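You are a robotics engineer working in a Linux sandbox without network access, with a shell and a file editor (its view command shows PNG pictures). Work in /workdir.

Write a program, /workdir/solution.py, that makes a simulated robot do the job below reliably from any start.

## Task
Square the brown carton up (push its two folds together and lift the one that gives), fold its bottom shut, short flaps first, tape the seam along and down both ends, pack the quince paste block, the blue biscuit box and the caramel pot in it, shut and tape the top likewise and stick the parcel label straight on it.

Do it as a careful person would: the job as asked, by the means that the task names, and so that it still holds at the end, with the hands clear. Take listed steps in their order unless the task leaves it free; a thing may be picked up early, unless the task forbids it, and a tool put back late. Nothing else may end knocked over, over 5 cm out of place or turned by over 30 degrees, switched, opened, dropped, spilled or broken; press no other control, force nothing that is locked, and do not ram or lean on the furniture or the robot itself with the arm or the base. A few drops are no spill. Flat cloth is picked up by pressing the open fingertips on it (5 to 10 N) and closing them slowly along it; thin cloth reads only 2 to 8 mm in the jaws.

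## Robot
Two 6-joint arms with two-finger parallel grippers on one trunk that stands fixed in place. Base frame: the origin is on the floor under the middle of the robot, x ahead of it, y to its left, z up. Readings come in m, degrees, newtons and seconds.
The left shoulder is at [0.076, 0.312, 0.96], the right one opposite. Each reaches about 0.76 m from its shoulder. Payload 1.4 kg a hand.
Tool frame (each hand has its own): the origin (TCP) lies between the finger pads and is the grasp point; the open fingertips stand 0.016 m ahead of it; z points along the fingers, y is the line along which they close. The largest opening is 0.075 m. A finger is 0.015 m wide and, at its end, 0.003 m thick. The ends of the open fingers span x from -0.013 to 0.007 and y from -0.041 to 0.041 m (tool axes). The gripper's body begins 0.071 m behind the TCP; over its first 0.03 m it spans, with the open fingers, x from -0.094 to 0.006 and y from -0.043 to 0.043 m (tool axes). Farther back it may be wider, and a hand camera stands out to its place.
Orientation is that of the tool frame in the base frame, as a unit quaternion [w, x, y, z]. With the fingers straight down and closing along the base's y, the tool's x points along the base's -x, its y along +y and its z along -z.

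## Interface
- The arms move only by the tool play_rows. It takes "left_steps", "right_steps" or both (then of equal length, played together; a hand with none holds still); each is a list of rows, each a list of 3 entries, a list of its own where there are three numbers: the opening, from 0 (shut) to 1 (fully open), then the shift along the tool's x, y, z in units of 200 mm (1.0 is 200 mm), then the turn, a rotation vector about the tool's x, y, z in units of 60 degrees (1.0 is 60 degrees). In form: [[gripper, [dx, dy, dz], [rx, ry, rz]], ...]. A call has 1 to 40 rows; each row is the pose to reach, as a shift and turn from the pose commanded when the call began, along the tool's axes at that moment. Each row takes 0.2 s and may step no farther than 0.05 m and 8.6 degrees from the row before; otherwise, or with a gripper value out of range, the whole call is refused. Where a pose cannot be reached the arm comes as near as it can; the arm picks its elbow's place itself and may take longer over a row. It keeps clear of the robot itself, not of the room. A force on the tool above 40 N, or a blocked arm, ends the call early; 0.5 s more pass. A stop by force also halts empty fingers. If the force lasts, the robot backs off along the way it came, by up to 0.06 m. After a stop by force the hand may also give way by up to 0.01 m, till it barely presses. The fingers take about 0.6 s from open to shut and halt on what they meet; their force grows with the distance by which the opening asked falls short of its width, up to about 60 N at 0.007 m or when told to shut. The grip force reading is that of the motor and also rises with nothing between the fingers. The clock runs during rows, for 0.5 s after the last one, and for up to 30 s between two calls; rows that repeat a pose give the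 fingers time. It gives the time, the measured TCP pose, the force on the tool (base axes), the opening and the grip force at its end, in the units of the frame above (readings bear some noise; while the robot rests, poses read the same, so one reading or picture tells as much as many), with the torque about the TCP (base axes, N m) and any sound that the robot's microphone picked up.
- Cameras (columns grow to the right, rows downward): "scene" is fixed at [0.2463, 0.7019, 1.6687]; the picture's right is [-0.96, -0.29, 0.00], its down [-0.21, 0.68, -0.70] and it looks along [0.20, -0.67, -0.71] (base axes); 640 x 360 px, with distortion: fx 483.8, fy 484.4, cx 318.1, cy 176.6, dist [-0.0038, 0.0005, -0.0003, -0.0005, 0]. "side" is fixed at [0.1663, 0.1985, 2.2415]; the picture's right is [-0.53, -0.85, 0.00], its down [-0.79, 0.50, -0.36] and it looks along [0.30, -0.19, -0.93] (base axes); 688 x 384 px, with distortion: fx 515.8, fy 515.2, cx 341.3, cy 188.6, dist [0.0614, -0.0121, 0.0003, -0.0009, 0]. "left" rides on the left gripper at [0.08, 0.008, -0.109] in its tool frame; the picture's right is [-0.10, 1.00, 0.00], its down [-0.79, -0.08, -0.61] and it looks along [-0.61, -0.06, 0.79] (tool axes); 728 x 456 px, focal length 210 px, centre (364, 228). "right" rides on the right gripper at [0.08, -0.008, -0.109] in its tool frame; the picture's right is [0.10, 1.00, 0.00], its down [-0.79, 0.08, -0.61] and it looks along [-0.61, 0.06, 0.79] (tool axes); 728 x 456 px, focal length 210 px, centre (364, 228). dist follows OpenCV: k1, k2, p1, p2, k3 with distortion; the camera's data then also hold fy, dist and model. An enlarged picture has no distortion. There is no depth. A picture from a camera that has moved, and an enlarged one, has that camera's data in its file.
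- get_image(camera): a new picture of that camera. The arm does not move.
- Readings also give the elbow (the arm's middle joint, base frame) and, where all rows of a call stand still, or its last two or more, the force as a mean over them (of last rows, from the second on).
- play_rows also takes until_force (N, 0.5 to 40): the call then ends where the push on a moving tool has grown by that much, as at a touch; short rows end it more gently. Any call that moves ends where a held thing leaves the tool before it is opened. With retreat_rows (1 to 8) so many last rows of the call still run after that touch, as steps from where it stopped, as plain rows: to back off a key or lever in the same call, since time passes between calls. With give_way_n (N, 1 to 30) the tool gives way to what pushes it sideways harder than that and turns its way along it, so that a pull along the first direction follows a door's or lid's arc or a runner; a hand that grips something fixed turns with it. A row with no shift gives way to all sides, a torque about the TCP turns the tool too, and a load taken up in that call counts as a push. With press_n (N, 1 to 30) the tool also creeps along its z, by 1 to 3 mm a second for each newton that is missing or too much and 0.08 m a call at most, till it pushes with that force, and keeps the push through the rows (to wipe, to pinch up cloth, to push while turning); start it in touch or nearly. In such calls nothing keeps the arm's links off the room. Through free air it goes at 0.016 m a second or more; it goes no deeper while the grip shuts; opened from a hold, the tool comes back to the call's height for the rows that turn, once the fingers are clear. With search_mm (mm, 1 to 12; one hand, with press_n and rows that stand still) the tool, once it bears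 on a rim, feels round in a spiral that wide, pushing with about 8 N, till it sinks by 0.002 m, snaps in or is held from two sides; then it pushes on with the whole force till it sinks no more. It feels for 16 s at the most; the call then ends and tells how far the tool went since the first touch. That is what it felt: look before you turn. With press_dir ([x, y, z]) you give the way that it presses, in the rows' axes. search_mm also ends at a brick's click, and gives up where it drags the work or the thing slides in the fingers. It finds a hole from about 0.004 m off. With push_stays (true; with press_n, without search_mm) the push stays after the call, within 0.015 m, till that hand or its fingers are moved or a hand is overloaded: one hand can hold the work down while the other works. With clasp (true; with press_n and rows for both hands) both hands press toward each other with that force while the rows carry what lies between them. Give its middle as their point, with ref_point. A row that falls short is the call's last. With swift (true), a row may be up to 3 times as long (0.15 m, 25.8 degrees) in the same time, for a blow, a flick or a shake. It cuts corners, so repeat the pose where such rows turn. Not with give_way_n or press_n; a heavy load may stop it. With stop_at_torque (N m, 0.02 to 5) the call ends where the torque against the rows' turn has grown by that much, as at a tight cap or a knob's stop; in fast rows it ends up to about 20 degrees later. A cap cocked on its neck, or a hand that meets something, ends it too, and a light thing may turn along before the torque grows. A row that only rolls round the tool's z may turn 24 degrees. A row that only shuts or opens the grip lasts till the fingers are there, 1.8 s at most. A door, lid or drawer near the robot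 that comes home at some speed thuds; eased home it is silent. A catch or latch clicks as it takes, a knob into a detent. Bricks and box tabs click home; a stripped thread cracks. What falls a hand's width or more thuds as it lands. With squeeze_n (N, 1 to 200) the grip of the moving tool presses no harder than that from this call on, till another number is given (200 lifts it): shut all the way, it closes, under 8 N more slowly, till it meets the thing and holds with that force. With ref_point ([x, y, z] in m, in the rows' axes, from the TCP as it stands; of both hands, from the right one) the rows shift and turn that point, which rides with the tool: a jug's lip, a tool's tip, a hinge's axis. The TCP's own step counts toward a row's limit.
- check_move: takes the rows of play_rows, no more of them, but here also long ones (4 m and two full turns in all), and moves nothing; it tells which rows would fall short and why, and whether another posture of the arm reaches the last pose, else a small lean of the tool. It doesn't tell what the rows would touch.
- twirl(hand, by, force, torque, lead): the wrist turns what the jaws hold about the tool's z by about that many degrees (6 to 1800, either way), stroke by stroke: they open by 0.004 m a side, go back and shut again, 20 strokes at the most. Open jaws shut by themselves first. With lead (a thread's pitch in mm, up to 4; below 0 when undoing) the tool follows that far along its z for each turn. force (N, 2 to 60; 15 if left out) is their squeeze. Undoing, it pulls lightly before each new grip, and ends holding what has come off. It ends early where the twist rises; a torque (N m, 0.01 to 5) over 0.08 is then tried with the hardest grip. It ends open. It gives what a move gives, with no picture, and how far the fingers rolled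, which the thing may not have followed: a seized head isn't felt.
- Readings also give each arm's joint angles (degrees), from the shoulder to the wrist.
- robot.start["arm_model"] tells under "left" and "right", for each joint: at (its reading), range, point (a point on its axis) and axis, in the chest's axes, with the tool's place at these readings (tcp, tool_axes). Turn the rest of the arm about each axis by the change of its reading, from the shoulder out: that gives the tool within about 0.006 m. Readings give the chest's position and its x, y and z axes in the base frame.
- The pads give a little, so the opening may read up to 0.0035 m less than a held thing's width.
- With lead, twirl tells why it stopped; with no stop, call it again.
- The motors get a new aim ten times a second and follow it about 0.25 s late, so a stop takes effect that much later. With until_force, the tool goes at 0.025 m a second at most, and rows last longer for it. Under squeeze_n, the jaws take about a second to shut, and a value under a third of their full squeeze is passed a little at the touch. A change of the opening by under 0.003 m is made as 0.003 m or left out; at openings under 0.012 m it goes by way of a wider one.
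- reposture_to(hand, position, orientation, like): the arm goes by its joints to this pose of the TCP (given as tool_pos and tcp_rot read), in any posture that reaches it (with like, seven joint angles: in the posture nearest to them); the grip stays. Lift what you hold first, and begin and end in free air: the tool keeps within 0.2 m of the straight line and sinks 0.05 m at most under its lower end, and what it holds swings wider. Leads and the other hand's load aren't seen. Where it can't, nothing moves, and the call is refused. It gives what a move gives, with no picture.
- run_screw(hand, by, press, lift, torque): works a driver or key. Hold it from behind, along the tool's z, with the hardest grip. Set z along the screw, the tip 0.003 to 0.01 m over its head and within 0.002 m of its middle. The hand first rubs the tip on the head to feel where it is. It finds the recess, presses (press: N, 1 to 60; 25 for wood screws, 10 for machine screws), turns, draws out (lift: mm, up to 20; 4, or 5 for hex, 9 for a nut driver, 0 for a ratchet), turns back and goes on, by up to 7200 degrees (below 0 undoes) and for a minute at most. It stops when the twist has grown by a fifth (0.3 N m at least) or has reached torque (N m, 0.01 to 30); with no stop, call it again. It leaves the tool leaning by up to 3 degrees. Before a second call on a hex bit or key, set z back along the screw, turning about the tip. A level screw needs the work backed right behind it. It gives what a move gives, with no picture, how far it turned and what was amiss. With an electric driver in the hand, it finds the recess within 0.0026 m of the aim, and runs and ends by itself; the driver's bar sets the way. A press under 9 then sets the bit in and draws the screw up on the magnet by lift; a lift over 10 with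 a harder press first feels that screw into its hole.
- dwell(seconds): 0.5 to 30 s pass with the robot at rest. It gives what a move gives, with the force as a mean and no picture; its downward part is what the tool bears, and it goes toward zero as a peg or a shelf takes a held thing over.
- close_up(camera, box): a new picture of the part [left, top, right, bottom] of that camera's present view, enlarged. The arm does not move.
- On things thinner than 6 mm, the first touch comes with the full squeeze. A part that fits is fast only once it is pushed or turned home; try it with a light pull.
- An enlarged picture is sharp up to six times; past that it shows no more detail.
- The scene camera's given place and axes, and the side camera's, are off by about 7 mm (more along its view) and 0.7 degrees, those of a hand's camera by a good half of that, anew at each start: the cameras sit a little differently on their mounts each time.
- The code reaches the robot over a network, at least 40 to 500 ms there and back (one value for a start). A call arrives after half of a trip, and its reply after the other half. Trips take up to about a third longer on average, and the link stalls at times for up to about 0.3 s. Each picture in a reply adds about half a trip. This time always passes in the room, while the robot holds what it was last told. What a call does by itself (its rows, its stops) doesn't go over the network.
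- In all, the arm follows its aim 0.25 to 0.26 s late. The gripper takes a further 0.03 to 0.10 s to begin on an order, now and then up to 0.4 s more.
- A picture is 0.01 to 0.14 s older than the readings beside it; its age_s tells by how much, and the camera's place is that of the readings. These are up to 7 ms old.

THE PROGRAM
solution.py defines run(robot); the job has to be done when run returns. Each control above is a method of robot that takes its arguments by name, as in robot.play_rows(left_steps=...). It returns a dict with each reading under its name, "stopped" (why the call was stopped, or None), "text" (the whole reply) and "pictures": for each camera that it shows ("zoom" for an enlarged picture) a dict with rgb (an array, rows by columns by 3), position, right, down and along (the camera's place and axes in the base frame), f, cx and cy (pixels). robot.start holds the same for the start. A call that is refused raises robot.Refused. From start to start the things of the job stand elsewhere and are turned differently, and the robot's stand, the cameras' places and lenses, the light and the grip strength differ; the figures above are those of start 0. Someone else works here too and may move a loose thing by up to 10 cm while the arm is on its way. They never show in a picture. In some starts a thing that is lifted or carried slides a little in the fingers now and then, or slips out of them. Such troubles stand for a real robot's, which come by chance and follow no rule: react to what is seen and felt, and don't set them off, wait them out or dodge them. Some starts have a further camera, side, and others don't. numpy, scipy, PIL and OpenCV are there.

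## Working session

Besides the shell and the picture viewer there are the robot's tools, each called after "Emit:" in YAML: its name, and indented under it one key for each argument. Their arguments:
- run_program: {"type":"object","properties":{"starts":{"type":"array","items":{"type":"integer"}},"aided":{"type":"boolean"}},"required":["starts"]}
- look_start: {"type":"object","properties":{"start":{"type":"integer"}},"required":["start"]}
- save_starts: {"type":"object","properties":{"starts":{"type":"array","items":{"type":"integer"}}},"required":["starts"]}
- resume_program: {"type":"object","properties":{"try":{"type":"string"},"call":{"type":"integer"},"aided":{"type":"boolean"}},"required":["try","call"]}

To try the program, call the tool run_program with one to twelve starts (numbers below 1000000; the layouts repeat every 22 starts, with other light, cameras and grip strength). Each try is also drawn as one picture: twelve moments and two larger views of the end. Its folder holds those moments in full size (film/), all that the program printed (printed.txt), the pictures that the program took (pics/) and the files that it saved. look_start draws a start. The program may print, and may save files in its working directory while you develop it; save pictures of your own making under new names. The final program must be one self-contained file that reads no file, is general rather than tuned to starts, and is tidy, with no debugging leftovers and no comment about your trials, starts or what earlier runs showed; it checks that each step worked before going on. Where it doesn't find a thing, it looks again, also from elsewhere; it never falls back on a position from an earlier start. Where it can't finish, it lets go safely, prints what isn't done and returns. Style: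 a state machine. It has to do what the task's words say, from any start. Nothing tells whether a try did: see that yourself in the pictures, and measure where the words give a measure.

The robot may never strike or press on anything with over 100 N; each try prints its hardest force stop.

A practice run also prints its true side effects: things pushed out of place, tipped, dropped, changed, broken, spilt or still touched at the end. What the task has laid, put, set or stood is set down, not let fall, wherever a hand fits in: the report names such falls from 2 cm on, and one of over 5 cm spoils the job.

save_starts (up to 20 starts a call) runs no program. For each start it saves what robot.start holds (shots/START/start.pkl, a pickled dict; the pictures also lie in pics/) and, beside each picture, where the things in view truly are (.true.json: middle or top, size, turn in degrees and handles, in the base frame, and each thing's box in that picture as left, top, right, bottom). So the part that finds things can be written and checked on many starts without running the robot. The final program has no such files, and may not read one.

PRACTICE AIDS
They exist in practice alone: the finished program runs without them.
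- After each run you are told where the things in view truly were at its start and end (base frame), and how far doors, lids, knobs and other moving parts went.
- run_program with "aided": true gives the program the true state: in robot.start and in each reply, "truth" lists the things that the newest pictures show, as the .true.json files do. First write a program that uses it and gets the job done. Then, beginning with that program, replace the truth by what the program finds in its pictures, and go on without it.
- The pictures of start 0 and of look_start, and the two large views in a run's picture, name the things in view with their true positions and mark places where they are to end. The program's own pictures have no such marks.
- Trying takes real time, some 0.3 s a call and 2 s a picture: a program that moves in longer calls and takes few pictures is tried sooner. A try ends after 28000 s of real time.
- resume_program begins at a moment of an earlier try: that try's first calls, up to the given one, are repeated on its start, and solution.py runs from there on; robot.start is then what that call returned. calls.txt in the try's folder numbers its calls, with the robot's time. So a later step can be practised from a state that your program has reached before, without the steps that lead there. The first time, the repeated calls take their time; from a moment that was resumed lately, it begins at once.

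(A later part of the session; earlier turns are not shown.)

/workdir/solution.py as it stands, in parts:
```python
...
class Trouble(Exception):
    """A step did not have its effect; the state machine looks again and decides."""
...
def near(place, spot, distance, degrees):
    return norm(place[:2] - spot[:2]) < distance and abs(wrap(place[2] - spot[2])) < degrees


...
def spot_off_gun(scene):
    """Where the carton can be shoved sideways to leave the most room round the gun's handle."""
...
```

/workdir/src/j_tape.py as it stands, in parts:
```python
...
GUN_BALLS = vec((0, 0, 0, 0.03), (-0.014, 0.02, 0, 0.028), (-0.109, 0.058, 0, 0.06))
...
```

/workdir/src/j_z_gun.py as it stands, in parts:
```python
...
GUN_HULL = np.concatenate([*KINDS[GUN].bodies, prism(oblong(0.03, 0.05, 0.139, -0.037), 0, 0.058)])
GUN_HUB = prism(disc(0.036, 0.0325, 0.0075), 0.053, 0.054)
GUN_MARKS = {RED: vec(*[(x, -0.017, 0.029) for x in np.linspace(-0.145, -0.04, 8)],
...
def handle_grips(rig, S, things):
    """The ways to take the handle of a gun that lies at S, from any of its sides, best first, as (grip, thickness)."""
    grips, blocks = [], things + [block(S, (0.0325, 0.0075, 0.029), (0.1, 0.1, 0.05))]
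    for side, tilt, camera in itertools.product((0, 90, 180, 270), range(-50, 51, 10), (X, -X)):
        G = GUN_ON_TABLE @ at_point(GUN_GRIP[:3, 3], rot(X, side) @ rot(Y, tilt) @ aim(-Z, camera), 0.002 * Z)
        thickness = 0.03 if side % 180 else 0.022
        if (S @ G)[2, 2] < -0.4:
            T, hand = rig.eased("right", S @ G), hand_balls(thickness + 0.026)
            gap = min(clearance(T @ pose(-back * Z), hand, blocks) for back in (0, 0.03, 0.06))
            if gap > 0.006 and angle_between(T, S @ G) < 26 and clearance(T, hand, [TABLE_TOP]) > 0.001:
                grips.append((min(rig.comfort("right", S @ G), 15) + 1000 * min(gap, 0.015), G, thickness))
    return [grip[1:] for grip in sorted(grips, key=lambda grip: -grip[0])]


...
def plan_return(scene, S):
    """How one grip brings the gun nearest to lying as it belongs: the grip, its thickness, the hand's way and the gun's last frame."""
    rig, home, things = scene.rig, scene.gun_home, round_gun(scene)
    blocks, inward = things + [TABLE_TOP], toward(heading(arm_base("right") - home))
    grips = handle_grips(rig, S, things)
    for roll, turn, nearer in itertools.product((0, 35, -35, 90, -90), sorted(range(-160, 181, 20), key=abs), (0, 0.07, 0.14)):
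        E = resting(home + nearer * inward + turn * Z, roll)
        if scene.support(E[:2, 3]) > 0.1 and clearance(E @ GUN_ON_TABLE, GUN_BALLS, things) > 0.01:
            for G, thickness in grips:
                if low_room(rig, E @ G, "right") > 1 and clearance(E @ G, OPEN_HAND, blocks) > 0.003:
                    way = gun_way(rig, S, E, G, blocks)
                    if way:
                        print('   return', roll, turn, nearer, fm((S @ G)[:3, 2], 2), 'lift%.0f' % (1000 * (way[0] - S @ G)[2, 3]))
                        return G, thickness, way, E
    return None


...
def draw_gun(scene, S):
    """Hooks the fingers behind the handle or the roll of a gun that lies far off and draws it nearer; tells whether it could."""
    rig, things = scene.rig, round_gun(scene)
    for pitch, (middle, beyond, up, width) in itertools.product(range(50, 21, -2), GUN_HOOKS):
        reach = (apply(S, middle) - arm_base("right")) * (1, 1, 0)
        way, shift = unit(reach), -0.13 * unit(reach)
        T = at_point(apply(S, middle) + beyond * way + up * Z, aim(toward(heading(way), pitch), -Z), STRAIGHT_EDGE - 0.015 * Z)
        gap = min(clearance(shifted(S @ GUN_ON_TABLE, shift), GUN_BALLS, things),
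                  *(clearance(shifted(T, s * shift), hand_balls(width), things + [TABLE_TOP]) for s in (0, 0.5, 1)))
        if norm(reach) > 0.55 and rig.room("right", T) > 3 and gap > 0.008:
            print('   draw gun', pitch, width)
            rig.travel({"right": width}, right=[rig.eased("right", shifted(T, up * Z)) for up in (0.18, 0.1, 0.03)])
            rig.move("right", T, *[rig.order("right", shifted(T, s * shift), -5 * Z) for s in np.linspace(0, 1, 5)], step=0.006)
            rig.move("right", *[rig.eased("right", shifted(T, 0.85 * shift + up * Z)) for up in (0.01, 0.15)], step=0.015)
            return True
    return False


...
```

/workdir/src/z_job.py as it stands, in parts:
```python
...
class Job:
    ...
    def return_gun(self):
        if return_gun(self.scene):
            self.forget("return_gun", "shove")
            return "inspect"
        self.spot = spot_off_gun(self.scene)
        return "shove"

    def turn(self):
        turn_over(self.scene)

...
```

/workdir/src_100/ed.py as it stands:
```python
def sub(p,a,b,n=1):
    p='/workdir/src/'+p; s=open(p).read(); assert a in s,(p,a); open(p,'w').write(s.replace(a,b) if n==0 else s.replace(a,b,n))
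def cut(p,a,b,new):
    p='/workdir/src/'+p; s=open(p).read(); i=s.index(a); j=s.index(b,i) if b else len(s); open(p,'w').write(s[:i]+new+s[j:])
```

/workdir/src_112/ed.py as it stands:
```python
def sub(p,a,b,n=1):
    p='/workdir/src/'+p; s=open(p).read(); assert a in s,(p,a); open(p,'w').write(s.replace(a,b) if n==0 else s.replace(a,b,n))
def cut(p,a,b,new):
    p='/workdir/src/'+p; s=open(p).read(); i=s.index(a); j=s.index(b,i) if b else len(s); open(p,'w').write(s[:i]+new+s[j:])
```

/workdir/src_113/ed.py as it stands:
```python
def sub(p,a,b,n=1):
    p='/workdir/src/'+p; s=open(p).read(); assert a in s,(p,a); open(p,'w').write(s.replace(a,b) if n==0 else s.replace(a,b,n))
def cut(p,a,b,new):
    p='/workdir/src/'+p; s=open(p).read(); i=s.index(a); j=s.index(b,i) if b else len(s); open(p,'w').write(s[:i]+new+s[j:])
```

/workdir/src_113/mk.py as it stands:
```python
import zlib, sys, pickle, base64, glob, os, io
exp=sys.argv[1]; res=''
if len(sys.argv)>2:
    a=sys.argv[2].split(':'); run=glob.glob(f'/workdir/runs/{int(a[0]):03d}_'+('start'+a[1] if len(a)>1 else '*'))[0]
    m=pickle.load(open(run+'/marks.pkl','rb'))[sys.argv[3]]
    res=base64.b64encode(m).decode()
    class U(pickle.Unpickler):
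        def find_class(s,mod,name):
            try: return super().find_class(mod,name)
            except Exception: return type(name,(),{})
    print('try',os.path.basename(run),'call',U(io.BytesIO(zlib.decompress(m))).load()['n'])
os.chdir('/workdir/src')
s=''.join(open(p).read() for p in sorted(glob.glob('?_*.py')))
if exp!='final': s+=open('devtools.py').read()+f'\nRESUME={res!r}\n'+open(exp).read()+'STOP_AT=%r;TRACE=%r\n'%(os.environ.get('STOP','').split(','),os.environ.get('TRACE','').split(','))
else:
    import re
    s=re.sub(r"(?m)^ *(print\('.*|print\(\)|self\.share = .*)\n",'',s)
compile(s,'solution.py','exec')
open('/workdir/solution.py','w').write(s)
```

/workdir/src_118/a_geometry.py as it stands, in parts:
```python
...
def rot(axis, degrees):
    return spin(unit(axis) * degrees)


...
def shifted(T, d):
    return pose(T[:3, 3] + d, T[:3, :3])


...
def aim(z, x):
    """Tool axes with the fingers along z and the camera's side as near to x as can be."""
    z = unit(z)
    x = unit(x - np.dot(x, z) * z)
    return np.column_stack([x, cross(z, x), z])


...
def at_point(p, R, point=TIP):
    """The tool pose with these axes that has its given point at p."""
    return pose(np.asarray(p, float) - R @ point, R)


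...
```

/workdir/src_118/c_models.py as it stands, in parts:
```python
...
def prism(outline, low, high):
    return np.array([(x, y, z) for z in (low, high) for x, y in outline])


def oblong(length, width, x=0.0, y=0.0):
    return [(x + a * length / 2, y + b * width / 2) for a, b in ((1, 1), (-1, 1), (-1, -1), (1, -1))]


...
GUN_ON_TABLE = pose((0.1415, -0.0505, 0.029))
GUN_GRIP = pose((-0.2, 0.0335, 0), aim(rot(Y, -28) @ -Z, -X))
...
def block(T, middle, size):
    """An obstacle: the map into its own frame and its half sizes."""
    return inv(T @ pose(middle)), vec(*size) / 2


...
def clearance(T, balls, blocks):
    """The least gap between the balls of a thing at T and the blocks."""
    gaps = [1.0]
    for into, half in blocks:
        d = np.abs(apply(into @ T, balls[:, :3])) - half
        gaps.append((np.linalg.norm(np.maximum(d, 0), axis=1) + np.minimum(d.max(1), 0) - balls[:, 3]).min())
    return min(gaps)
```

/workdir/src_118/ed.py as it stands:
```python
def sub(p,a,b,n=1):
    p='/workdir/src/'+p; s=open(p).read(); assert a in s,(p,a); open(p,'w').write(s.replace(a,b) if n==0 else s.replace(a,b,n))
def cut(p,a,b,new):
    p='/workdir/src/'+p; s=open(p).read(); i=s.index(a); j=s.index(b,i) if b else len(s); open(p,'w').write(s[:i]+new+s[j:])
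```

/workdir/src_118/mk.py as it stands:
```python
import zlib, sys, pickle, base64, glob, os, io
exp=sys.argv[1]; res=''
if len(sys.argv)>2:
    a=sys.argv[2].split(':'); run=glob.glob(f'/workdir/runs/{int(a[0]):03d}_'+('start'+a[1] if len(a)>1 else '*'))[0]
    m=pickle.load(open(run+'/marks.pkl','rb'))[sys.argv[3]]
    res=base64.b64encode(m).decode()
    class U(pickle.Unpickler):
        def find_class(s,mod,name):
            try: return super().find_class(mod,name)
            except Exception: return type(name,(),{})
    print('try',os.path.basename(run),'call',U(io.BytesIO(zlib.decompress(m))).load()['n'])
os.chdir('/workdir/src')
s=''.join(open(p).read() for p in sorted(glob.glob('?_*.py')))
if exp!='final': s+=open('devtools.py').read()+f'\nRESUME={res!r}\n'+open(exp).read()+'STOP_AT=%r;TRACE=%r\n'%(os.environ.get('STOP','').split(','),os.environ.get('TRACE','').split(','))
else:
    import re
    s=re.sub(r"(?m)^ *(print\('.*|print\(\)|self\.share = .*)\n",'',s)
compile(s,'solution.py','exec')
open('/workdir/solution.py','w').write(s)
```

```bash
cd /workdir/src; cat > /tmp/e.py <<'EOF'
from ed import *
sub('j_z_gun.py','''    grips, blocks = [], things + [block(S, (0.0325, 0.0075, 0.029), (0.1, 0.1, 0.05))]
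    for side, tilt, camera in itertools.product((0, 90, 180, 270), range(-50, 51, 10), (X, -X)):
        G = GUN_ON_TABLE @ at_point(GUN_GRIP[:3, 3], rot(X, side) @ rot(Y, tilt) @ aim(-Z, camera), 0.002 * Z)
''','''    roll, plate = block(S, (0.0325, 0.0075, 0.029), (0.1, 0.1, 0.05)), block(S, (0.035, -0.0065, 0.0015), (0.166, 0.057, 0.003))
    grips, blocks = [], things + [roll, plate]
    for out, side, tilt, camera in itertools.product((0, 0.015, 0.03), (0, 90, 180, 270), range(-50, 51, 10), (X, -X)):
        G = GUN_ON_TABLE @ at_point(GUN_GRIP[:3, 3] - out * X, rot(X, side) @ rot(Y, tilt) @ aim(-Z, camera), 0.002 * Z)
''')
sub('j_z_gun.py','''+ 1000 * min(gap, 0.015), G, thickness))''','''+ 1000 * min(gap, 0.015) - 300 * out, G, thickness))''')
sub('j_z_gun.py','''GUN_HUB =''','''GUN_CORNERS = np.pad(np.vstack([GUN_HULL, prism(oblong(0.04, 0.022, -0.091, -0.017), 0.014, 0.044)]), ((0, 0), (0, 1)))
GUN_HUB =''')
sub('j_z_gun.py','''clearance(shifted(S @ GUN_ON_TABLE, shift), GUN_BALLS, things),''','''clearance(shifted(S, shift), GUN_CORNERS, things),''')
sub('j_z_gun.py','''clearance(E @ GUN_ON_TABLE, GUN_BALLS, things) > 0.01''','''clearance(E, GUN_CORNERS, things) > 0.01''')
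EOF
PYTHONPATH=. python3 /tmp/e.py; cat /tmp/t5.py; cat /workdir/runs/126_start121/log.txt | cut -c1-220 | tail -60
```

```text
exec(open('/workdir/src/off.py').read())
scene,rig=state('123:121','shove505'); S=on_table(scene.places[GUN]); t=time.time(); print(plan_return(scene,S) is not None,time.time()-t)
import builtins; P=print
def print(*a,**k): pass
for roll in (0,90,180,270):
  for xy in ((0.66,-0.18),(0.55,-0.4),(0.72,-0.4),(0.4,-0.35)):
    out=[]
    for yaw in range(0,360,30):
        S=resting((*xy,yaw),roll); n=0; tm=0
        for k in range(5):
            if S[2,2]>0.97 and near(vec(*S[:2,3],heading(S[:3,0])),scene.gun_home,0.025,15): break
            t=time.time(); p=plan_return(scene,S); tm=max(tm,time.time()-t)
            if p is None: k='x%d'%k; break
            S=p[3]
            if S[2,2]>0.7: S=resting((*S[:2,3],heading(S[:3,0])))
        else: k='L'
        out.append('%s'%k+('(%.0fs)'%tm if tm>5 else ''))
    P(roll,xy,*out)
   box (487,-175,-10,89,52,87,50,87) e (6,-5,-0,-0,1,-9,1,-5)  a0.96
   goods q(18,-0,-37)y0 t3
MARK return_gun610 t910
   gun (753,-339,765)y-99 r-179 p-4 0.86
   draw gun 22 0.055
   gun (632,-325,767)y-103 r-179 p-4 e(4,-10,0)(4,-10,-0) tilt176 0.83
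   draw gun 50 0.055
   gun (519,-305,767)y-133 r178 p-2 e(2,-10,-1)(2,-10,1) tilt176 0.80
MARK shove635 t959
   confirm (-17,17,-3) 0.69

   at trouble L p(513,-71,886) e(3,3,-4) 0.5d F(-4,3,0) o75.0 | R p(474,-289,893) e(1,-2,2) 0.4d F(-0,-1,-0) o75.0
 T: sq89.5 bb=90 bt=52 fb=90 ft=50 lb=90 lt=87 rt=87 p(472,-161,792) x(-0.00,-0.00,1.00) y(-0.97,0.24,-0.00)
shove: the carton has moved
   box (472,-161,-14,89,52,87,50,87) e (6,-5,0,-0,2,-9,1,-8)  a0.95
   goods q(18,-1,-37)y0 t3
MARK return_gun653 t985
   gun (519,-305,765)y-133 r178 p-1 e(2,-10,-3)(2,-10,1) tilt176 0.78
MARK shove659 t986
   confirm (-2,3,0) 0.78
   box (475,-11,26,90,51,87,50,87) e (6,-5,-0,-0,1,-6,-0,-0)  a0.93
   goods q(18,-1,-37)y-1 t3
MARK return_gun673 t1010
   gun (520,-302,765)y-133 r179 p-3 e(3,-7,-2)(3,-8,-1) tilt176 0.88
   return -90 120 0.07 (0.30,0.35,-0.89) lift90
   gun (520,-304,765)y-133 r176 p-3 e(3,-9,-2)(3,-10,-1) tilt176 0.84

   at trouble L p(341,270,1061) e(0,1,-2) 0.3d F(0,-1,-0) o75.0 | R p(602,-275,814) e(30,-2,51) 8.1d F(-3,-1,12) o0.0
 T: sq89.5 bt=51 ft=50 lt=87 rt=87 p(474,-11,792) x(0.00,-0.00,1.00) y(-0.90,-0.44,0.00)
return_gun: the gun is not in the jaws
   box (475,-11,26,90,51,87,50,87) e (6,-5,-0,-0,0,-7,-1,1)  a0.94
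   goods c(-71,-6,-72)y-49 t0 q(18,-1,-37)y-1 t3
MARK return_gun702 t1042
   gun (552,-283,767)y-128 r179 p-3 e(2,-9,0)(3,-10,1) tilt176 0.83
   return -90 120 0.07 (0.27,0.36,-0.89) lift90
   gun (553,-281,765)y-129 r178 p-3 e(3,-7,-2)(4,-8,-1) tilt176 0.84

   at trouble L p(341,269,1063) e(-0,0,0) 0.2d F(1,0,1) o75.0 | R p(620,-238,817) e(17,9,54) 5.6d F(-5,-1,11) o0.0
 T: sq89.5 bt=51 ft=50 lt=87 rt=87 p(474,-11,792) x(0.00,-0.00,1.00) y(-0.90,-0.44,0.00)
return_gun: the gun is not in the jaws
   box (475,-11,26,90,51,87,50,87) e (6,-5,-0,-0,-0,-8,-0,0)  a0.95
   goods c(-71,-6,-72)y-49 t0 q(18,-1,-37)y-1 t3
MARK return_gun731 t1073
   gun (600,-266,767)y-133 r179 p-3 e(3,-9,0)(2,-10,1) tilt176 0.82
   return -90 120 0.07 (0.29,0.34,-0.89) lift88
   gun (601,-263,764)y-133 r178 p-3 e(4,-6,-3)(4,-8,-3) tilt176 0.85

   at trouble L p(342,269,1062) e(1,0,-1) 0.2d F(0,-0,-0) o75.0 | R p(674,-223,818) e(24,10,57) 7.7d F(-1,1,10) o0.0
 T: sq89.5 bt=51 ft=50 lt=87 rt=87 p(474,-11,792) x(0.00,-0.00,1.00) y(-0.90,-0.44,0.00)
return_gun: the gun is not in the jaws
   box (475,-11,26,90,51,87,50,87) e (6,-6,-0,-0,-1,-8,-1,-1)  a0.95
   goods c(-71,-6,-72)y-49 t0 q(18,-1,-37)y-1 t3
Given up at 'return_gun'. Not done: top taped, labelled.
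```

```bash
cd /workdir/src; TRACE=INSPECT,ONLY,D:0.6,D:0.8,D:0.3,D:1:0.14:-0.04:80:0,D:1:0.15:0.03:64:0,D:1,D:1:-0.14:0.03:45:0 python3 mk.py x8.py 126:121 return_gun673; timeout 500 python3 /tmp/t5.py
```

```text
try 126_start121 call 673
   return 0 20 0.07 (-0.13,0.48,-0.87) lift38
True 0.6014342308044434
0 (0.66, -0.18) 1 1 1 1 2 x0 x0 x0 2 2 2 2
0 (0.55, -0.4) 1 1 1 1 1 1 1 1 1 1 1 1
0 (0.72, -0.4) 1 1 1 x0 x0 x0 x0 x0 x0 1 1 1
0 (0.4, -0.35) 1 1 1 1 1 1 1 1 1 1 1 1
90 (0.66, -0.18) 1 1 1 1 x0 x0 x0 x0 x0 x0 x0 2
90 (0.55, -0.4) 1 1 1 1 1 x0 x0 1 1 1 1 1
90 (0.72, -0.4) 1 1 1 x0 x0 x0 x0 x0 x0 x0 1 1
90 (0.4, -0.35) 1 1 1 1 1 1 1 1 1 1 1 1
180 (0.66, -0.18) 3 3 3 3 3 x0 x0 x0 x0 x0 3 x0
180 (0.55, -0.4) 3 3 3 3 3 3 3 3 3 3 3 3
180 (0.72, -0.4) 3 3 3 3 x0 x0 x0 x0 x0 x0 3 3
180 (0.4, -0.35) 3 3 3 3 3 3 3 3 3 3 3 3
270 (0.66, -0.18) 2 2 2 2 2 x0 x0 x0 x0 2 2 2
270 (0.55, -0.4) 2 2 2 2 2 2 2 2 2 2 2 2
270 (0.72, -0.4) 2 2 2 2 x0 x0 x0 x0 x0 x0 2 2
270 (0.4, -0.35) 2 2 2 2 2 2 2 2 2 2 2 2
```

Emit:
resume_program:
  try: "126_start121"
  call: 673
  aided: true

```text
start 121: the program ran to its end; ended at 1806 s after 572 calls; force stops 0; side effects: none; picture: runs/127_start121/film.png
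truly, at the start (base frame, m): brown carton middle [0.486, -0.162, 0.742], turned -90.0 degrees; quince paste block middle [0.439, 0.041, 0.758], turned -58.0 degrees; brown carton inside top [0.441, -0.161, 0.813], turned -90.0 degrees; blue biscuit box middle [0.517, 0.211, 0.761], turned 54.0 degrees; caramel pot middle [0.538, 0.083, 0.764], turned 161.0 degrees; parcel label middle [0.696, 0.039, 0.815], turned -100.0 degrees; brown carton left bottom flap middle [0.404, -0.126, 0.748], turned to 0.0 degrees (shut 90.0, open 0.0); brown carton front bottom flap middle [0.399, -0.161, 0.742], turned to 0.0 degrees (shut 90.0, open 0.0); brown carton back bottom flap middle [0.399, -0.301, 0.751], turned to 0.0 degrees (shut 90.0, open 0.0); brown carton left wall middle [0.486, -0.127, 0.748], turned to 2.0 degrees (shut 90.0, open 0.0); brown carton right bottom flap middle [0.402, -0.336, 0.744], turned to -0.0 degrees (shut 90.0, open 0.0); brown carton back wall middle [0.485, -0.302, 0.751], turned to 178.0 degrees (shut 90.0, open 0.0); brown carton left top flap middle [0.568, -0.127, 0.748], turned to 0.0 degrees (shut 90.0, open 0.0); brown carton right wall middle [0.485, -0.337, 0.744], turned to 2.0 degrees (shut 90.0, open 0.0); brown carton front top flap middle [0.572, -0.162, 0.742], turned to 0.0 degrees (shut 90.0, open 0.0); brown carton back top flap middle [0.571, -0.302, 0.751], turned to 0.0 degrees (shut 90.0, open 0.0)
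truly, at the end (base frame, m): brown carton middle [0.396, 0.074, 0.793], turned 39.0 degrees; quince paste block middle [0.457, 0.028, 0.806], turned -143.0 degrees; caramel pot middle [0.391, -0.03, 0.771], turned 169.0 degrees; parcel label middle [0.696, 0.039, 0.815], turned -100.0 degrees; brown carton front top flap middle [0.413, 0.052, 0.865], turned to 51.6 degrees (shut 90.0, open 0.0); brown carton right top flap middle [0.497, 0.063, 0.841], turned to 87.1 degrees (shut 90.0, open 0.0); brown carton left top flap middle [0.386, -0.026, 0.841], turned to 87.1 degrees (shut 90.0, open 0.0); brown carton back top flap middle [0.469, -0.016, 0.865], turned to 51.3 degrees (shut 90.0, open 0.0); brown carton right wall middle [0.525, 0.086, 0.792], turned to 89.6 degrees (shut 90.0, open 0.0); brown carton left wall middle [0.358, -0.049, 0.792], turned to 89.6 degrees (shut 90.0, open 0.0); brown carton back wall middle [0.487, -0.037, 0.792], turned to 90.4 degrees (shut 90.0, open 0.0)
truly, parts that move: brown carton left bottom flap turns from 90 (shut) to 0 (open) degrees: 0 at the start, 0 to 89.7 on the way, 89.7 at the end; brown carton front bottom flap turns from 90 (shut) to 0 (open) degrees: 0 at the start, 0 to 90 on the way, 89.9 at the end; brown carton back bottom flap turns from 90 (shut) to 0 (open) degrees: 0 at the start, 0 to 90 on the way, 89.9 at the end; brown carton left wall turns from 90 (shut) to 0 (open) degrees: 2 at the start, 2 to 89.6 on the way, 89.6 at the end; brown carton right bottom flap turns from 90 (shut) to 0 (open) degrees: -0 at the start, -0 to -0 on the way, -0 at the end; brown carton back wall turns from 90 (shut) to 0 (open) degrees: 178 at the start, 90.4 to 178 on the way, 90.4 at the end; brown carton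 left top flap turns from 90 (shut) to 0 (open) degrees: 0 at the start, 0 to 87.2 on the way, 87.1 at the end; brown carton right wall turns from 90 (shut) to 0 (open) degrees: 2 at the start, 2 to 89.6 on the way, 89.6 at the end
!691[stopped in row 13 (right hand): the held thing left the tool] !818[dropped] !941[dropped] !996[dropped] !1054[dropped] !1117[dropped] 34 6
```

```bash
cat /workdir/runs/127_start121/log.txt | cut -c1-200 | grep -v '^ *goods' | grep -v '^ T:' | grep -v '^$'
```

```text
   box (475,-11,26,90,51,87,50,87) e (6,-5,-0,-0,1,-4,-2,0)  a0.93
MARK return_gun677 t1011
   gun (520,-302,765)y-133 r178 p-3 e(3,-7,-2)(4,-8,-1) tilt176 0.88
   return -90 120 0.07 (0.30,0.35,-0.89) lift40
   gun (520,-302,765)y-134 r177 p-2 e(3,-7,-2)(4,-8,0) tilt176 0.85
   [691 play_rows] stopped in row 13 (right hand): the held thing left the tool
   at trouble L p(341,270,1061) e(-0,0,-0) 0.0d F(-0,-0,-0) o75.0 | R p(690,-365,832) e(0,0,0) 0.0d F(-1,1,0) o0.0
return_gun: stopped in row 13 (right hand): the held thing left the tool; the commanded pose is now the measured one
   box (475,-11,26,90,51,87,50,87) e (6,-5,-0,-0,1,-1,-0,0)  a0.96
MARK return_gun705 t1046
   gun (632,-419,768)y-119 r-176 p-4 e(4,-9,1)(5,-9,1) tilt175 0.85
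   draw gun 50 0.055
   gun (517,-387,767)y-117 r-178 p-4 e(3,-8,-0)(4,-9,1) tilt176 0.88
   return -90 -40 0 (-0.34,-0.73,-0.59) lift221
   gun (515,-389,768)y-118 r-177 p-6 e(1,-10,1)(3,-12,-2) tilt176 0.80
   gun (454,-557,789)y-16 r-90 p-20 e(10,-7,0)(11,-6,2) tilt90 0.78
   return -35 -20 0.07 (0.83,-0.25,-0.50) lift90
   gun (449,-557,791)y-15 r-90 p-19 e(5,-7,2)(4,-7,6) tilt90 0.77
   gun (479,-527,769)y-4 r-2 p-1 e(9,-5,-0)(10,-8,-2) tilt0 0.86
   return 0 0 0 (0.51,-0.07,-0.86) lift40
   gun (479,-530,770)y-6 r-1 p-2 e(9,-8,1)(10,-9,-3) tilt0 0.83
   gun (542,-557,768)y26 r-1 p-0 e(10,-2,-1)(11,-2,-1) tilt0 0.92
   box (475,-11,26,90,51,87,50,87) e (6,-5,-0,-1,1,-0,-0,-0)  a0.95
MARK shove778 t1174
   confirm (-0,1,0) 0.86
   box (516,-166,-9,89,51,87,50,87) e (6,-6,-0,-0,-1,-1,0,-0)  a0.96
MARK shove790 t1195
   confirm (-0,0,0) 0.95
   box (463,-159,-7,90,52,87,52,87) e (6,-5,0,-0,-1,-7,-1,-0)  a0.96
MARK tape800 t1210
DROP [0.6]
 slid (-0.3,-0.6,1.6) 9 2.1 a-0 [[94. 10.]] R(267,-353,138)T(265,-352,137,-149,-115,85)
   [814 play_rows] heard: thud | stopped in row 4 (right hand): the held thing left the tool
   at trouble L p(342,270,1063) e(0,1,0) 0.3d F(1,0,0) o75.0 | R p(500,-401,1019) e(1,0,-4) 0.8d F(0,-0,-0) o0.0
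tape: dropped
   box (463,-157,-6,90,52,87,52,87) e (6,-5,0,0,1,-7,-1,-1)  a0.97
MARK return_gun832 t1247
   gun (479,-340,776)y13 r118 p1 e(6,-2,9)(7,-7,1) tilt176 0.60
MARK shove838 t1249
   confirm (-0,0,-1) 0.84
   box (480,-15,-7,90,52,87,52,87) e (6,-6,-0,-0,2,-11,1,-1)  a0.97
MARK return_gun852 t1273
   gun (482,-342,767)y15 r-177 p-5 e(9,-4,0)(9,-4,-0) tilt176 0.94
   return -90 -40 0 (0.78,0.25,-0.58) lift40
   gun (483,-342,768)y16 r-179 p-4 e(10,-4,1)(9,-5,1) tilt176 0.81
   gun (465,-542,788)y-9 r-88 p-20 e(12,-4,-1)(11,-5,0) tilt90 0.79
   return -35 -20 0.07 (0.86,-0.11,-0.51) lift90
   gun (458,-544,791)y-8 r-89 p-19 e(5,-6,2)(4,-8,5) tilt90 0.76
   gun (480,-525,768)y-3 r-2 p-1 e(12,-5,-1)(12,-7,-3) tilt0 0.86
   return 0 0 0 (0.51,-0.06,-0.86) lift40
   gun (478,-528,770)y-4 r-1 p-2 e(10,-8,1)(10,-8,-2) tilt0 0.84
   gun (549,-558,767)y26 r-0 p-0 e(11,-2,-2)(11,-3,-2) tilt0 0.91
   box (480,-15,-7,90,52,87,52,87) e (6,-5,-0,-0,2,-10,2,-1)  a0.97
MARK shove912 t1366
   confirm (0,1,1) 0.88
   box (461,-171,-10,90,52,87,52,87) e (6,-6,-0,-0,-1,-7,-1,-1)  a0.96
MARK tape924 t1386
DROP [0.8]
 slid (-0.5,-0.5,1.5) 9 3.9 a-1 [[96. 11.]] R(294,-326,149)T(291,-331,149,-149,-115,83)
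   [940 play_rows] stopped in row 1 (right hand): the held thing left the tool
   at trouble L p(340,269,1061) e(-1,-0,-2) 0.4d F(-1,1,-1) o75.0 | R p(481,-367,1041) e(1,-1,-4) 0.7d F(-0,1,-1) o0.0
tape: dropped
   box (461,-171,-10,90,52,87,52,87) e (6,-5,0,0,1,-6,-0,-1)  a0.96
MARK return_gun955 t1422
   gun (577,-339,767)y-31 r1 p-1 e(11,-6,-2)(11,-5,-3) tilt0 0.90
   return 0 0 0 (0.17,-0.08,-0.98) lift40
   gun (574,-340,770)y-31 r3 p-0 e(8,-7,1)(8,-7,0) tilt0 0.87
   gun (544,-553,768)y27 r-0 p-0 e(10,-2,-1)(11,-3,-2) tilt0 0.91
   box (461,-170,-10,89,52,87,52,87) e (5,-5,-0,0,-1,-4,-1,-1)  a0.96
MARK tape981 t1459
DROP [0.3]
 slid (-2.1,-0.8,0.9) 9 4.4 a-1 [[98. 11.]] R(286,-321,141)T(285,-324,141,-141,-106,85)
   [994 play_rows] heard: thud
   at trouble L p(340,269,1066) e(-1,-0,3) 0.4d F(0,1,0) o75.0 | R p(508,-498,996) e(-1,-1,-2) 0.6d F(-1,0,-1) o0.0
tape: dropped
   box (461,-170,-10,89,52,87,52,87) e (5,-5,-0,-0,-3,-7,-1,-1)  a0.96
MARK return_gun1010 t1492
   gun (556,-511,768)y13 r1 p-0 e(11,-3,-1)(11,-4,-2) tilt0 0.91
   return 0 0 0 (0.49,0.12,-0.86) lift40
   gun (555,-513,769)y12 r1 p-0 e(10,-5,0)(11,-6,-1) tilt0 0.87
   gun (537,-555,768)y26 r-1 p-0 e(10,-2,-1)(11,-2,-2) tilt0 0.89
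   box (461,-170,-10,89,52,87,52,87) e (5,-5,-0,0,-2,-5,-1,-2)  a0.96
MARK tape1038 t1528
DROP [1.0, 0.14, -0.04, 80.0, 0.0]
 slid (-0.7,-1.0,4.5) 9 6.0 a-0 [[94. 10.]] R(280,-322,140)T(278,-324,141,-152,-116,86)
   at trouble L p(341,269,1064) e(-0,0,1) 0.2d F(1,0,1) o75.0 | R p(604,-190,1031) e(2,2,-10) 2.5d F(2,-0,0) o21.8
tape: dropped
   box (460,-171,-10,89,52,87,52,87) e (6,-5,-0,-0,-0,-6,-0,-1)  a0.96
MARK return_gun1073 t1577
   gun (627,-529,767)y26 r-2 p-1 e(10,-3,-2)(12,-2,-3) tilt0 0.90
   return 0 0 0 (0.71,0.32,-0.63) lift40
   gun (628,-531,770)y26 r1 p-1 e(11,-5,1)(12,-4,-1) tilt0 0.82
   gun (541,-556,768)y27 r-1 p-0 e(10,-2,-1)(11,-3,-1) tilt0 0.90
   box (460,-171,-10,89,52,87,52,87) e (6,-5,0,0,-2,-6,-1,-3)  a0.97
MARK tape1100 t1612
DROP [1.0, 0.15, 0.03, 64.0, 0.0]
 slid (-0.3,-0.7,2.8) 9 3.9 a-0 [[97. 11.]] R(285,-325,145)T(284,-326,146,-142,-106,85)
   [1115 play_rows] heard: thud
   at trouble L p(343,269,1065) e(2,0,2) 0.3d F(1,-0,1) o75.0 | R p(559,-187,1094) e(4,-1,-8) 1.2d F(0,-1,-1) o0.0
tape: dropped
   box (456,-170,-10,89,52,87,52,87) e (6,-5,-0,-0,1,-6,-1,-2)  a0.97
MARK return_gun1131 t1652
   gun (789,-198,765)y-104 r-178 p-4 e(6,-8,-2)(6,-8,-2) tilt176 0.85
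MARK shove1137 t1654
   confirm (0,1,0) 0.87
   box (457,-18,28,89,52,87,52,87) e (7,-5,-0,0,1,-6,-1,-6)  a0.94
MARK return_gun1150 t1679
   gun (789,-198,765)y-104 r-180 p-4 e(6,-8,-2)(6,-8,-2) tilt176 0.84
MARK shove1156 t1681
   confirm (-1,0,0) 0.89
   box (440,21,41,90,51,87,52,87) e (5,-6,-1,1,2,-7,-1,-9)  a0.97
MARK return_gun1168 t1703
   gun (790,-198,764)y-104 r-180 p-4 e(7,-8,-3)(6,-8,-2) tilt176 0.86
MARK shove1174 t1705
   confirm (1,3,1) 0.87
   box (440,20,40,90,51,87,52,87) e (6,-5,-1,1,1,-7,-1,-8)  a0.97
MARK return_gun1186 t1728
   gun (789,-198,765)y-104 r-180 p-4 e(6,-8,-2)(6,-8,-2) tilt176 0.85
MARK shove1192 t1730
   confirm (-0,1,1) 0.83
   box (441,20,40,90,51,87,52,87) e (6,-4,-1,0,1,-9,-1,-10)  a0.96
MARK return_gun1206 t1755
   gun (790,-198,765)y-104 r-179 p-4 e(7,-8,-2)(6,-8,-3) tilt176 0.85
MARK shove1212 t1756
   confirm (-0,1,0) 0.88
   box (441,19,39,90,51,87,52,87) e (6,-5,-0,0,1,-8,-1,-8)  a0.96
MARK return_gun1225 t1780
   gun (789,-198,765)y-105 r-180 p-4 e(6,-8,-2)(6,-8,-2) tilt176 0.86
MARK shove1231 t1781
   confirm (-0,1,1) 0.85
   box (441,18,39,90,51,87,52,87) e (7,-5,-0,0,1,-8,-1,-7)  a0.96
Given up at 'return_gun'. Not done: top taped, labelled.
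```

```bash
cd /workdir/src; cat > /tmp/e.py <<'EOF'
from ed import *
sub('z_job.py','''        self.spot = spot_off_gun(self.scene)
        return "shove"
''','''        self.spot = spot_off_gun(self.scene)
        if near(self.scene.box, self.spot, 0.01, 5):
            raise Trouble("the gun is out of reach")
        return "shove"
''')
EOF
PYTHONPATH=. python3 /tmp/e.py; python3 mk.py final; python3 lint.py; grep -n "show_gun\|fm(" /workdir/solution.py; wc /workdir/solution.py; cp -r /workdir/src /workdir/src_128; cp /workdir/solution.py /workdir/solution_128.py
```

```text
unused globals []
attrs only stored []
lines 2623 longest 183 over140 25 triple 0
never loaded []
  2623  16831 129660 /workdir/solution.py
```

Emit:
run_program:
  starts: [124,125,126,127,128,129,130,131,132,133,134,135]

```text
start 124: the program ran to its end; ended at 1042 s after 586 calls; force stops 0; side effects: none; picture: runs/128_start124/film.png
truly, at the start (base frame, m): brown carton middle [0.475, -0.18, 0.742], turned -90.0 degrees; quince paste block middle [0.586, 0.156, 0.758], turned 172.0 degrees; brown carton inside top [0.43, -0.18, 0.813], turned -90.0 degrees; blue biscuit box middle [0.396, 0.177, 0.761], turned 178.0 degrees; caramel pot middle [0.63, -0.091, 0.764], turned -176.0 degrees; parcel label middle [0.665, 0.01, 0.815], turned -90.0 degrees; brown carton left bottom flap middle [0.393, -0.145, 0.748], turned to 0.0 degrees (shut 90.0, open 0.0); brown carton front bottom flap middle [0.389, -0.18, 0.742], turned to 0.0 degrees (shut 90.0, open 0.0); brown carton left wall middle [0.475, -0.145, 0.748], turned to 2.0 degrees (shut 90.0, open 0.0); brown carton back bottom flap middle [0.389, -0.32, 0.751], turned to 0.0 degrees (shut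 90.0, open 0.0); brown carton back wall middle [0.475, -0.32, 0.751], turned to 178.0 degrees (shut 90.0, open 0.0); brown carton left top flap middle [0.557, -0.145, 0.748], turned to 0.0 degrees (shut 90.0, open 0.0); brown carton front top flap middle [0.561, -0.18, 0.742], turned to 0.0 degrees (shut 90.0, open 0.0); brown carton back top flap middle [0.561, -0.32, 0.751], turned to 0.0 degrees (shut 90.0, open 0.0)
truly, at the end (base frame, m): brown carton middle [0.505, -0.099, 0.792], turned -9.0 degrees; quince paste block middle [0.515, -0.175, 0.806], turned -8.0 degrees; brown carton inside top [0.494, -0.17, 0.748], turned -9.0 degrees; blue biscuit box middle [0.519, -0.178, 0.767], turned -8.0 degrees; caramel pot middle [0.43, -0.165, 0.771], turned 143.0 degrees; parcel label middle [0.497, -0.14, 0.845], turned -97.0 degrees; brown carton left top flap middle [0.423, -0.159, 0.839], turned to 89.9 degrees (shut 90.0, open 0.0); brown carton back top flap middle [0.488, -0.206, 0.843], turned to 90.2 degrees (shut 90.0, open 0.0); brown carton back wall middle [0.483, -0.241, 0.792], turned to 90.2 degrees (shut 90.0, open 0.0); brown carton left wall middle [0.388, -0.154, 0.792], turned to 89.8 degrees (shut 90.0, open 0.0); brown carton front top flap middle [0.499, -0.134, 0.843], turned to 90.2 degrees (shut 90.0, open 0.0); brown carton right top flap middle [0.564, -0.181, 0.839], turned to 89.9 degrees (shut 90.0, open 0.0); brown carton left bottom flap middle [0.423, -0.159, 0.745], turned to 89.7 degrees (shut 90.0, open 0.0); brown carton back bottom flap middle [0.488, -0.206, 0.742], turned to 90.0 degrees (shut 90.0, open 0.0); brown carton right wall middle [0.599, -0.186, 0.792], turned to 89.8 degrees (shut 90.0, open 0.0); brown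 carton front bottom flap middle [0.499, -0.134, 0.742], turned to 90.0 degrees (shut 90.0, open 0.0)
truly, parts that move: brown carton left bottom flap turns from 90 (shut) to 0 (open) degrees: 0 at the start, 0 to 117.6 on the way, 89.7 at the end; brown carton front bottom flap turns from 90 (shut) to 0 (open) degrees: 0 at the start, -0.1 to 90.3 on the way, 90 at the end; brown carton left wall turns from 90 (shut) to 0 (open) degrees: 2 at the start, 2 to 135 on the way, 89.8 at the end; brown carton back bottom flap turns from 90 (shut) to 0 (open) degrees: 0 at the start, -12.2 to 90.4 on the way, 90 at the end; brown carton back wall turns from 90 (shut) to 0 (open) degrees: 178 at the start, 45 to 178 on the way, 90.2 at the end; brown carton left top flap turns from 90 (shut) to 0 (open) degrees: 0 at the start, -74.2 to 117.2 on the way, 89.9 at the end; brown carton front top flap turns from 90 (shut) to 0 (open) degrees: 0 at the start, -21.1 to 90.3 on the way, 90.2 at the end; brown carton back top flap turns from 90 (shut) to 0 (open) degrees: 0 at the start, -14.6 to 90.4 on the way, 90.2 at the end
pack: stopped in row 6 (left hand): the held thing left the tool; the commanded pose is now the measured one
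The job is done.

start 125: the program ran to its end; ended at 1164 s after 573 calls; force stops 0; side effects: none; picture: runs/128_start125/film.png
truly, at the start (base frame, m): brown carton middle [0.504, -0.199, 0.742], turned -91.0 degrees; quince paste block middle [0.656, 0.097, 0.758], turned -137.0 degrees; brown carton inside top [0.459, -0.198, 0.813], turned -91.0 degrees; blue biscuit box middle [0.498, 0.011, 0.761], turned -131.0 degrees; caramel pot middle [0.545, 0.233, 0.764], turned -57.0 degrees; parcel label middle [0.708, -0.081, 0.815], turned -90.0 degrees; brown carton left bottom flap middle [0.422, -0.162, 0.748], turned to 0.0 degrees (shut 90.0, open 0.0); brown carton front bottom flap middle [0.417, -0.197, 0.742], turned to 0.0 degrees (shut 90.0, open 0.0); brown carton left wall middle [0.504, -0.164, 0.748], turned to 2.0 degrees (shut 90.0, open 0.0); brown carton back bottom flap middle [0.414, -0.337, 0.751], turned to 0.0 degrees (shut 90.0, open 0.0); brown carton right bottom flap middle [0.417, -0.372, 0.744], turned to -0.0 degrees (shut 90.0, open 0.0); brown carton back wall middle [0.501, -0.339, 0.751], turned to 178.0 degrees (shut 90.0, open 0.0); brown carton left top flap middle [0.587, -0.166, 0.748], turned to 0.0 degrees (shut 90.0, open 0.0); brown carton front top flap middle [0.59, -0.201, 0.742], turned to 0.0 degrees (shut 90.0, open 0.0); brown carton right wall middle [0.5, -0.374, 0.744], turned to 2.0 degrees (shut 90.0, open 0.0); brown carton back top flap middle [0.587, -0.341, 0.751], turned to 0.0 degrees (shut 90.0, open 0.0)
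truly, at the end (base frame, m): brown carton middle [0.503, -0.108, 0.792], turned -9.0 degrees; quince paste block middle [0.507, -0.182, 0.806], turned -9.0 degrees; brown carton inside top [0.492, -0.179, 0.748], turned -9.0 degrees; blue biscuit box middle [0.524, -0.186, 0.768], turned 171.0 degrees; caramel pot middle [0.428, -0.172, 0.771], turned -154.0 degrees; parcel label middle [0.496, -0.155, 0.845], turned -99.0 degrees; brown carton left top flap middle [0.422, -0.168, 0.839], turned to 89.9 degrees (shut 90.0, open 0.0); brown carton back top flap middle [0.487, -0.215, 0.843], turned to 90.2 degrees (shut 90.0, open 0.0); brown carton left wall middle [0.387, -0.163, 0.792], turned to 89.7 degrees (shut 90.0, open 0.0); brown carton back wall middle [0.481, -0.25, 0.792], turned to 90.3 degrees (shut 90.0, open 0.0); brown carton front top flap middle [0.497, -0.144, 0.843], turned to 90.2 degrees (shut 90.0, open 0.0); brown carton right top flap middle [0.563, -0.19, 0.839], turned to 89.9 degrees (shut 90.0, open 0.0); brown carton left bottom flap middle [0.422, -0.168, 0.745], turned to 89.7 degrees (shut 90.0, open 0.0); brown carton back bottom flap middle [0.487, -0.215, 0.742], turned to 90.0 degrees (shut 90.0, open 0.0); brown carton right wall middle [0.598, -0.196, 0.792], turned to 89.7 degrees (shut 90.0, open 0.0); brown carton front bottom flap middle [0.497, -0.144, 0.742], turned to 90.0 degrees (shut 90.0, open 0.0)
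truly, parts that move: brown carton left bottom flap turns from 90 (shut) to 0 (open) degrees: 0 at the start, -0.1 to 117.6 on the way, 89.7 at the end; brown carton front bottom flap turns from 90 (shut) to 0 (open) degrees: 0 at the start, -0.4 to 90.4 on the way, 90 at the end; brown carton left wall turns from 90 (shut) to 0 (open) degrees: 2 at the start, 2 to 135 on the way, 89.7 at the end; brown carton back bottom flap turns from 90 (shut) to 0 (open) degrees: 0 at the start, -12.5 to 90.4 on the way, 90 at the end; brown carton right bottom flap turns from 90 (shut) to 0 (open) degrees: -0 at the start, -0 to 117.7 on the way, 89.7 at the end; brown carton back wall turns from 90 (shut) to 0 (open) degrees: 178 at the start, 45 to 178 on the way, 90.3 at the end; brown carton left top flap turns from 90 (shut) to 0 (open) degrees: 0 at the start, -73 to 118.1 on the way, 89.9 at the end; brown carton front top flap turns from 90 (shut) to 0 (open) degrees: 0 at the start, -20.8 to 90.4 on the way, 90.2 at the end
The job is done.

start 126: the program ran to its end; ended at 933 s after 565 calls; force stops 0; side effects: none; picture: runs/128_start126/film.png
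truly, at the start (base frame, m): quince paste block middle [0.43, 0.005, 0.758], turned -6.0 degrees; brown carton inside top [0.504, -0.186, 0.813], turned -99.0 degrees; blue biscuit box middle [0.61, 0.052, 0.761], turned -167.0 degrees; caramel pot middle [0.384, 0.144, 0.764], turned 163.0 degrees; parcel label middle [0.715, 0.01, 0.815], turned -90.0 degrees; brown carton front bottom flap middle [0.463, -0.18, 0.742], turned to 0.0 degrees (shut 90.0, open 0.0); brown carton left bottom flap middle [0.472, -0.146, 0.748], turned to 0.0 degrees (shut 90.0, open 0.0); brown carton back bottom flap middle [0.442, -0.318, 0.751], turned to 0.0 degrees (shut 90.0, open 0.0); brown carton right bottom flap middle [0.441, -0.353, 0.744], turned to -0.0 degrees (shut 90.0, open 0.0); brown carton left wall middle [0.553, -0.158, 0.748], turned to 2.0 degrees (shut 90.0, open 0.0); brown carton back wall middle [0.527, -0.331, 0.751], turned to 178.0 degrees (shut 90.0, open 0.0); brown carton right wall middle [0.522, -0.366, 0.744], turned to 2.0 degrees (shut 90.0, open 0.0); brown carton left top flap middle [0.635, -0.17, 0.748], turned to 0.0 degrees (shut 90.0, open 0.0); brown carton front top flap middle [0.633, -0.205, 0.742], turned to 0.0 degrees (shut 90.0, open 0.0); brown carton back top flap middle [0.613, -0.344, 0.751], turned to 0.0 degrees (shut 90.0, open 0.0); brown carton right top flap middle [0.604, -0.378, 0.744], turned to -0.0 degrees (shut 90.0, open 0.0)
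truly, at the end (base frame, m): brown carton middle [0.512, -0.103, 0.792], turned -9.0 degrees; quince paste block middle [0.517, -0.178, 0.806], turned 171.0 degrees; brown carton inside top [0.501, -0.174, 0.748], turned -9.0 degrees; blue biscuit box middle [0.539, -0.18, 0.768], turned -9.0 degrees; caramel pot middle [0.44, -0.166, 0.771], turned -177.0 degrees; parcel label middle [0.506, -0.149, 0.845], turned -99.0 degrees; brown carton left top flap middle [0.431, -0.162, 0.839], turned to 89.9 degrees (shut 90.0, open 0.0); brown carton back top flap middle [0.495, -0.21, 0.843], turned to 90.2 degrees (shut 90.0, open 0.0); brown carton left wall middle [0.395, -0.157, 0.792], turned to 89.6 degrees (shut 90.0, open 0.0); brown carton back wall middle [0.49, -0.245, 0.792], turned to 90.4 degrees (shut 90.0, open 0.0); brown carton front top flap middle [0.506, -0.138, 0.843], turned to 90.2 degrees (shut 90.0, open 0.0); brown carton right top flap middle [0.571, -0.186, 0.839], turned to 89.9 degrees (shut 90.0, open 0.0); brown carton left bottom flap middle [0.431, -0.162, 0.745], turned to 89.7 degrees (shut 90.0, open 0.0); brown carton back bottom flap middle [0.495, -0.21, 0.742], turned to 90.0 degrees (shut 90.0, open 0.0); brown carton right wall middle [0.606, -0.192, 0.792], turned to 89.6 degrees (shut 90.0, open 0.0); brown carton front bottom flap middle [0.506, -0.138, 0.742], turned to 90.0 degrees (shut 90.0, open 0.0)
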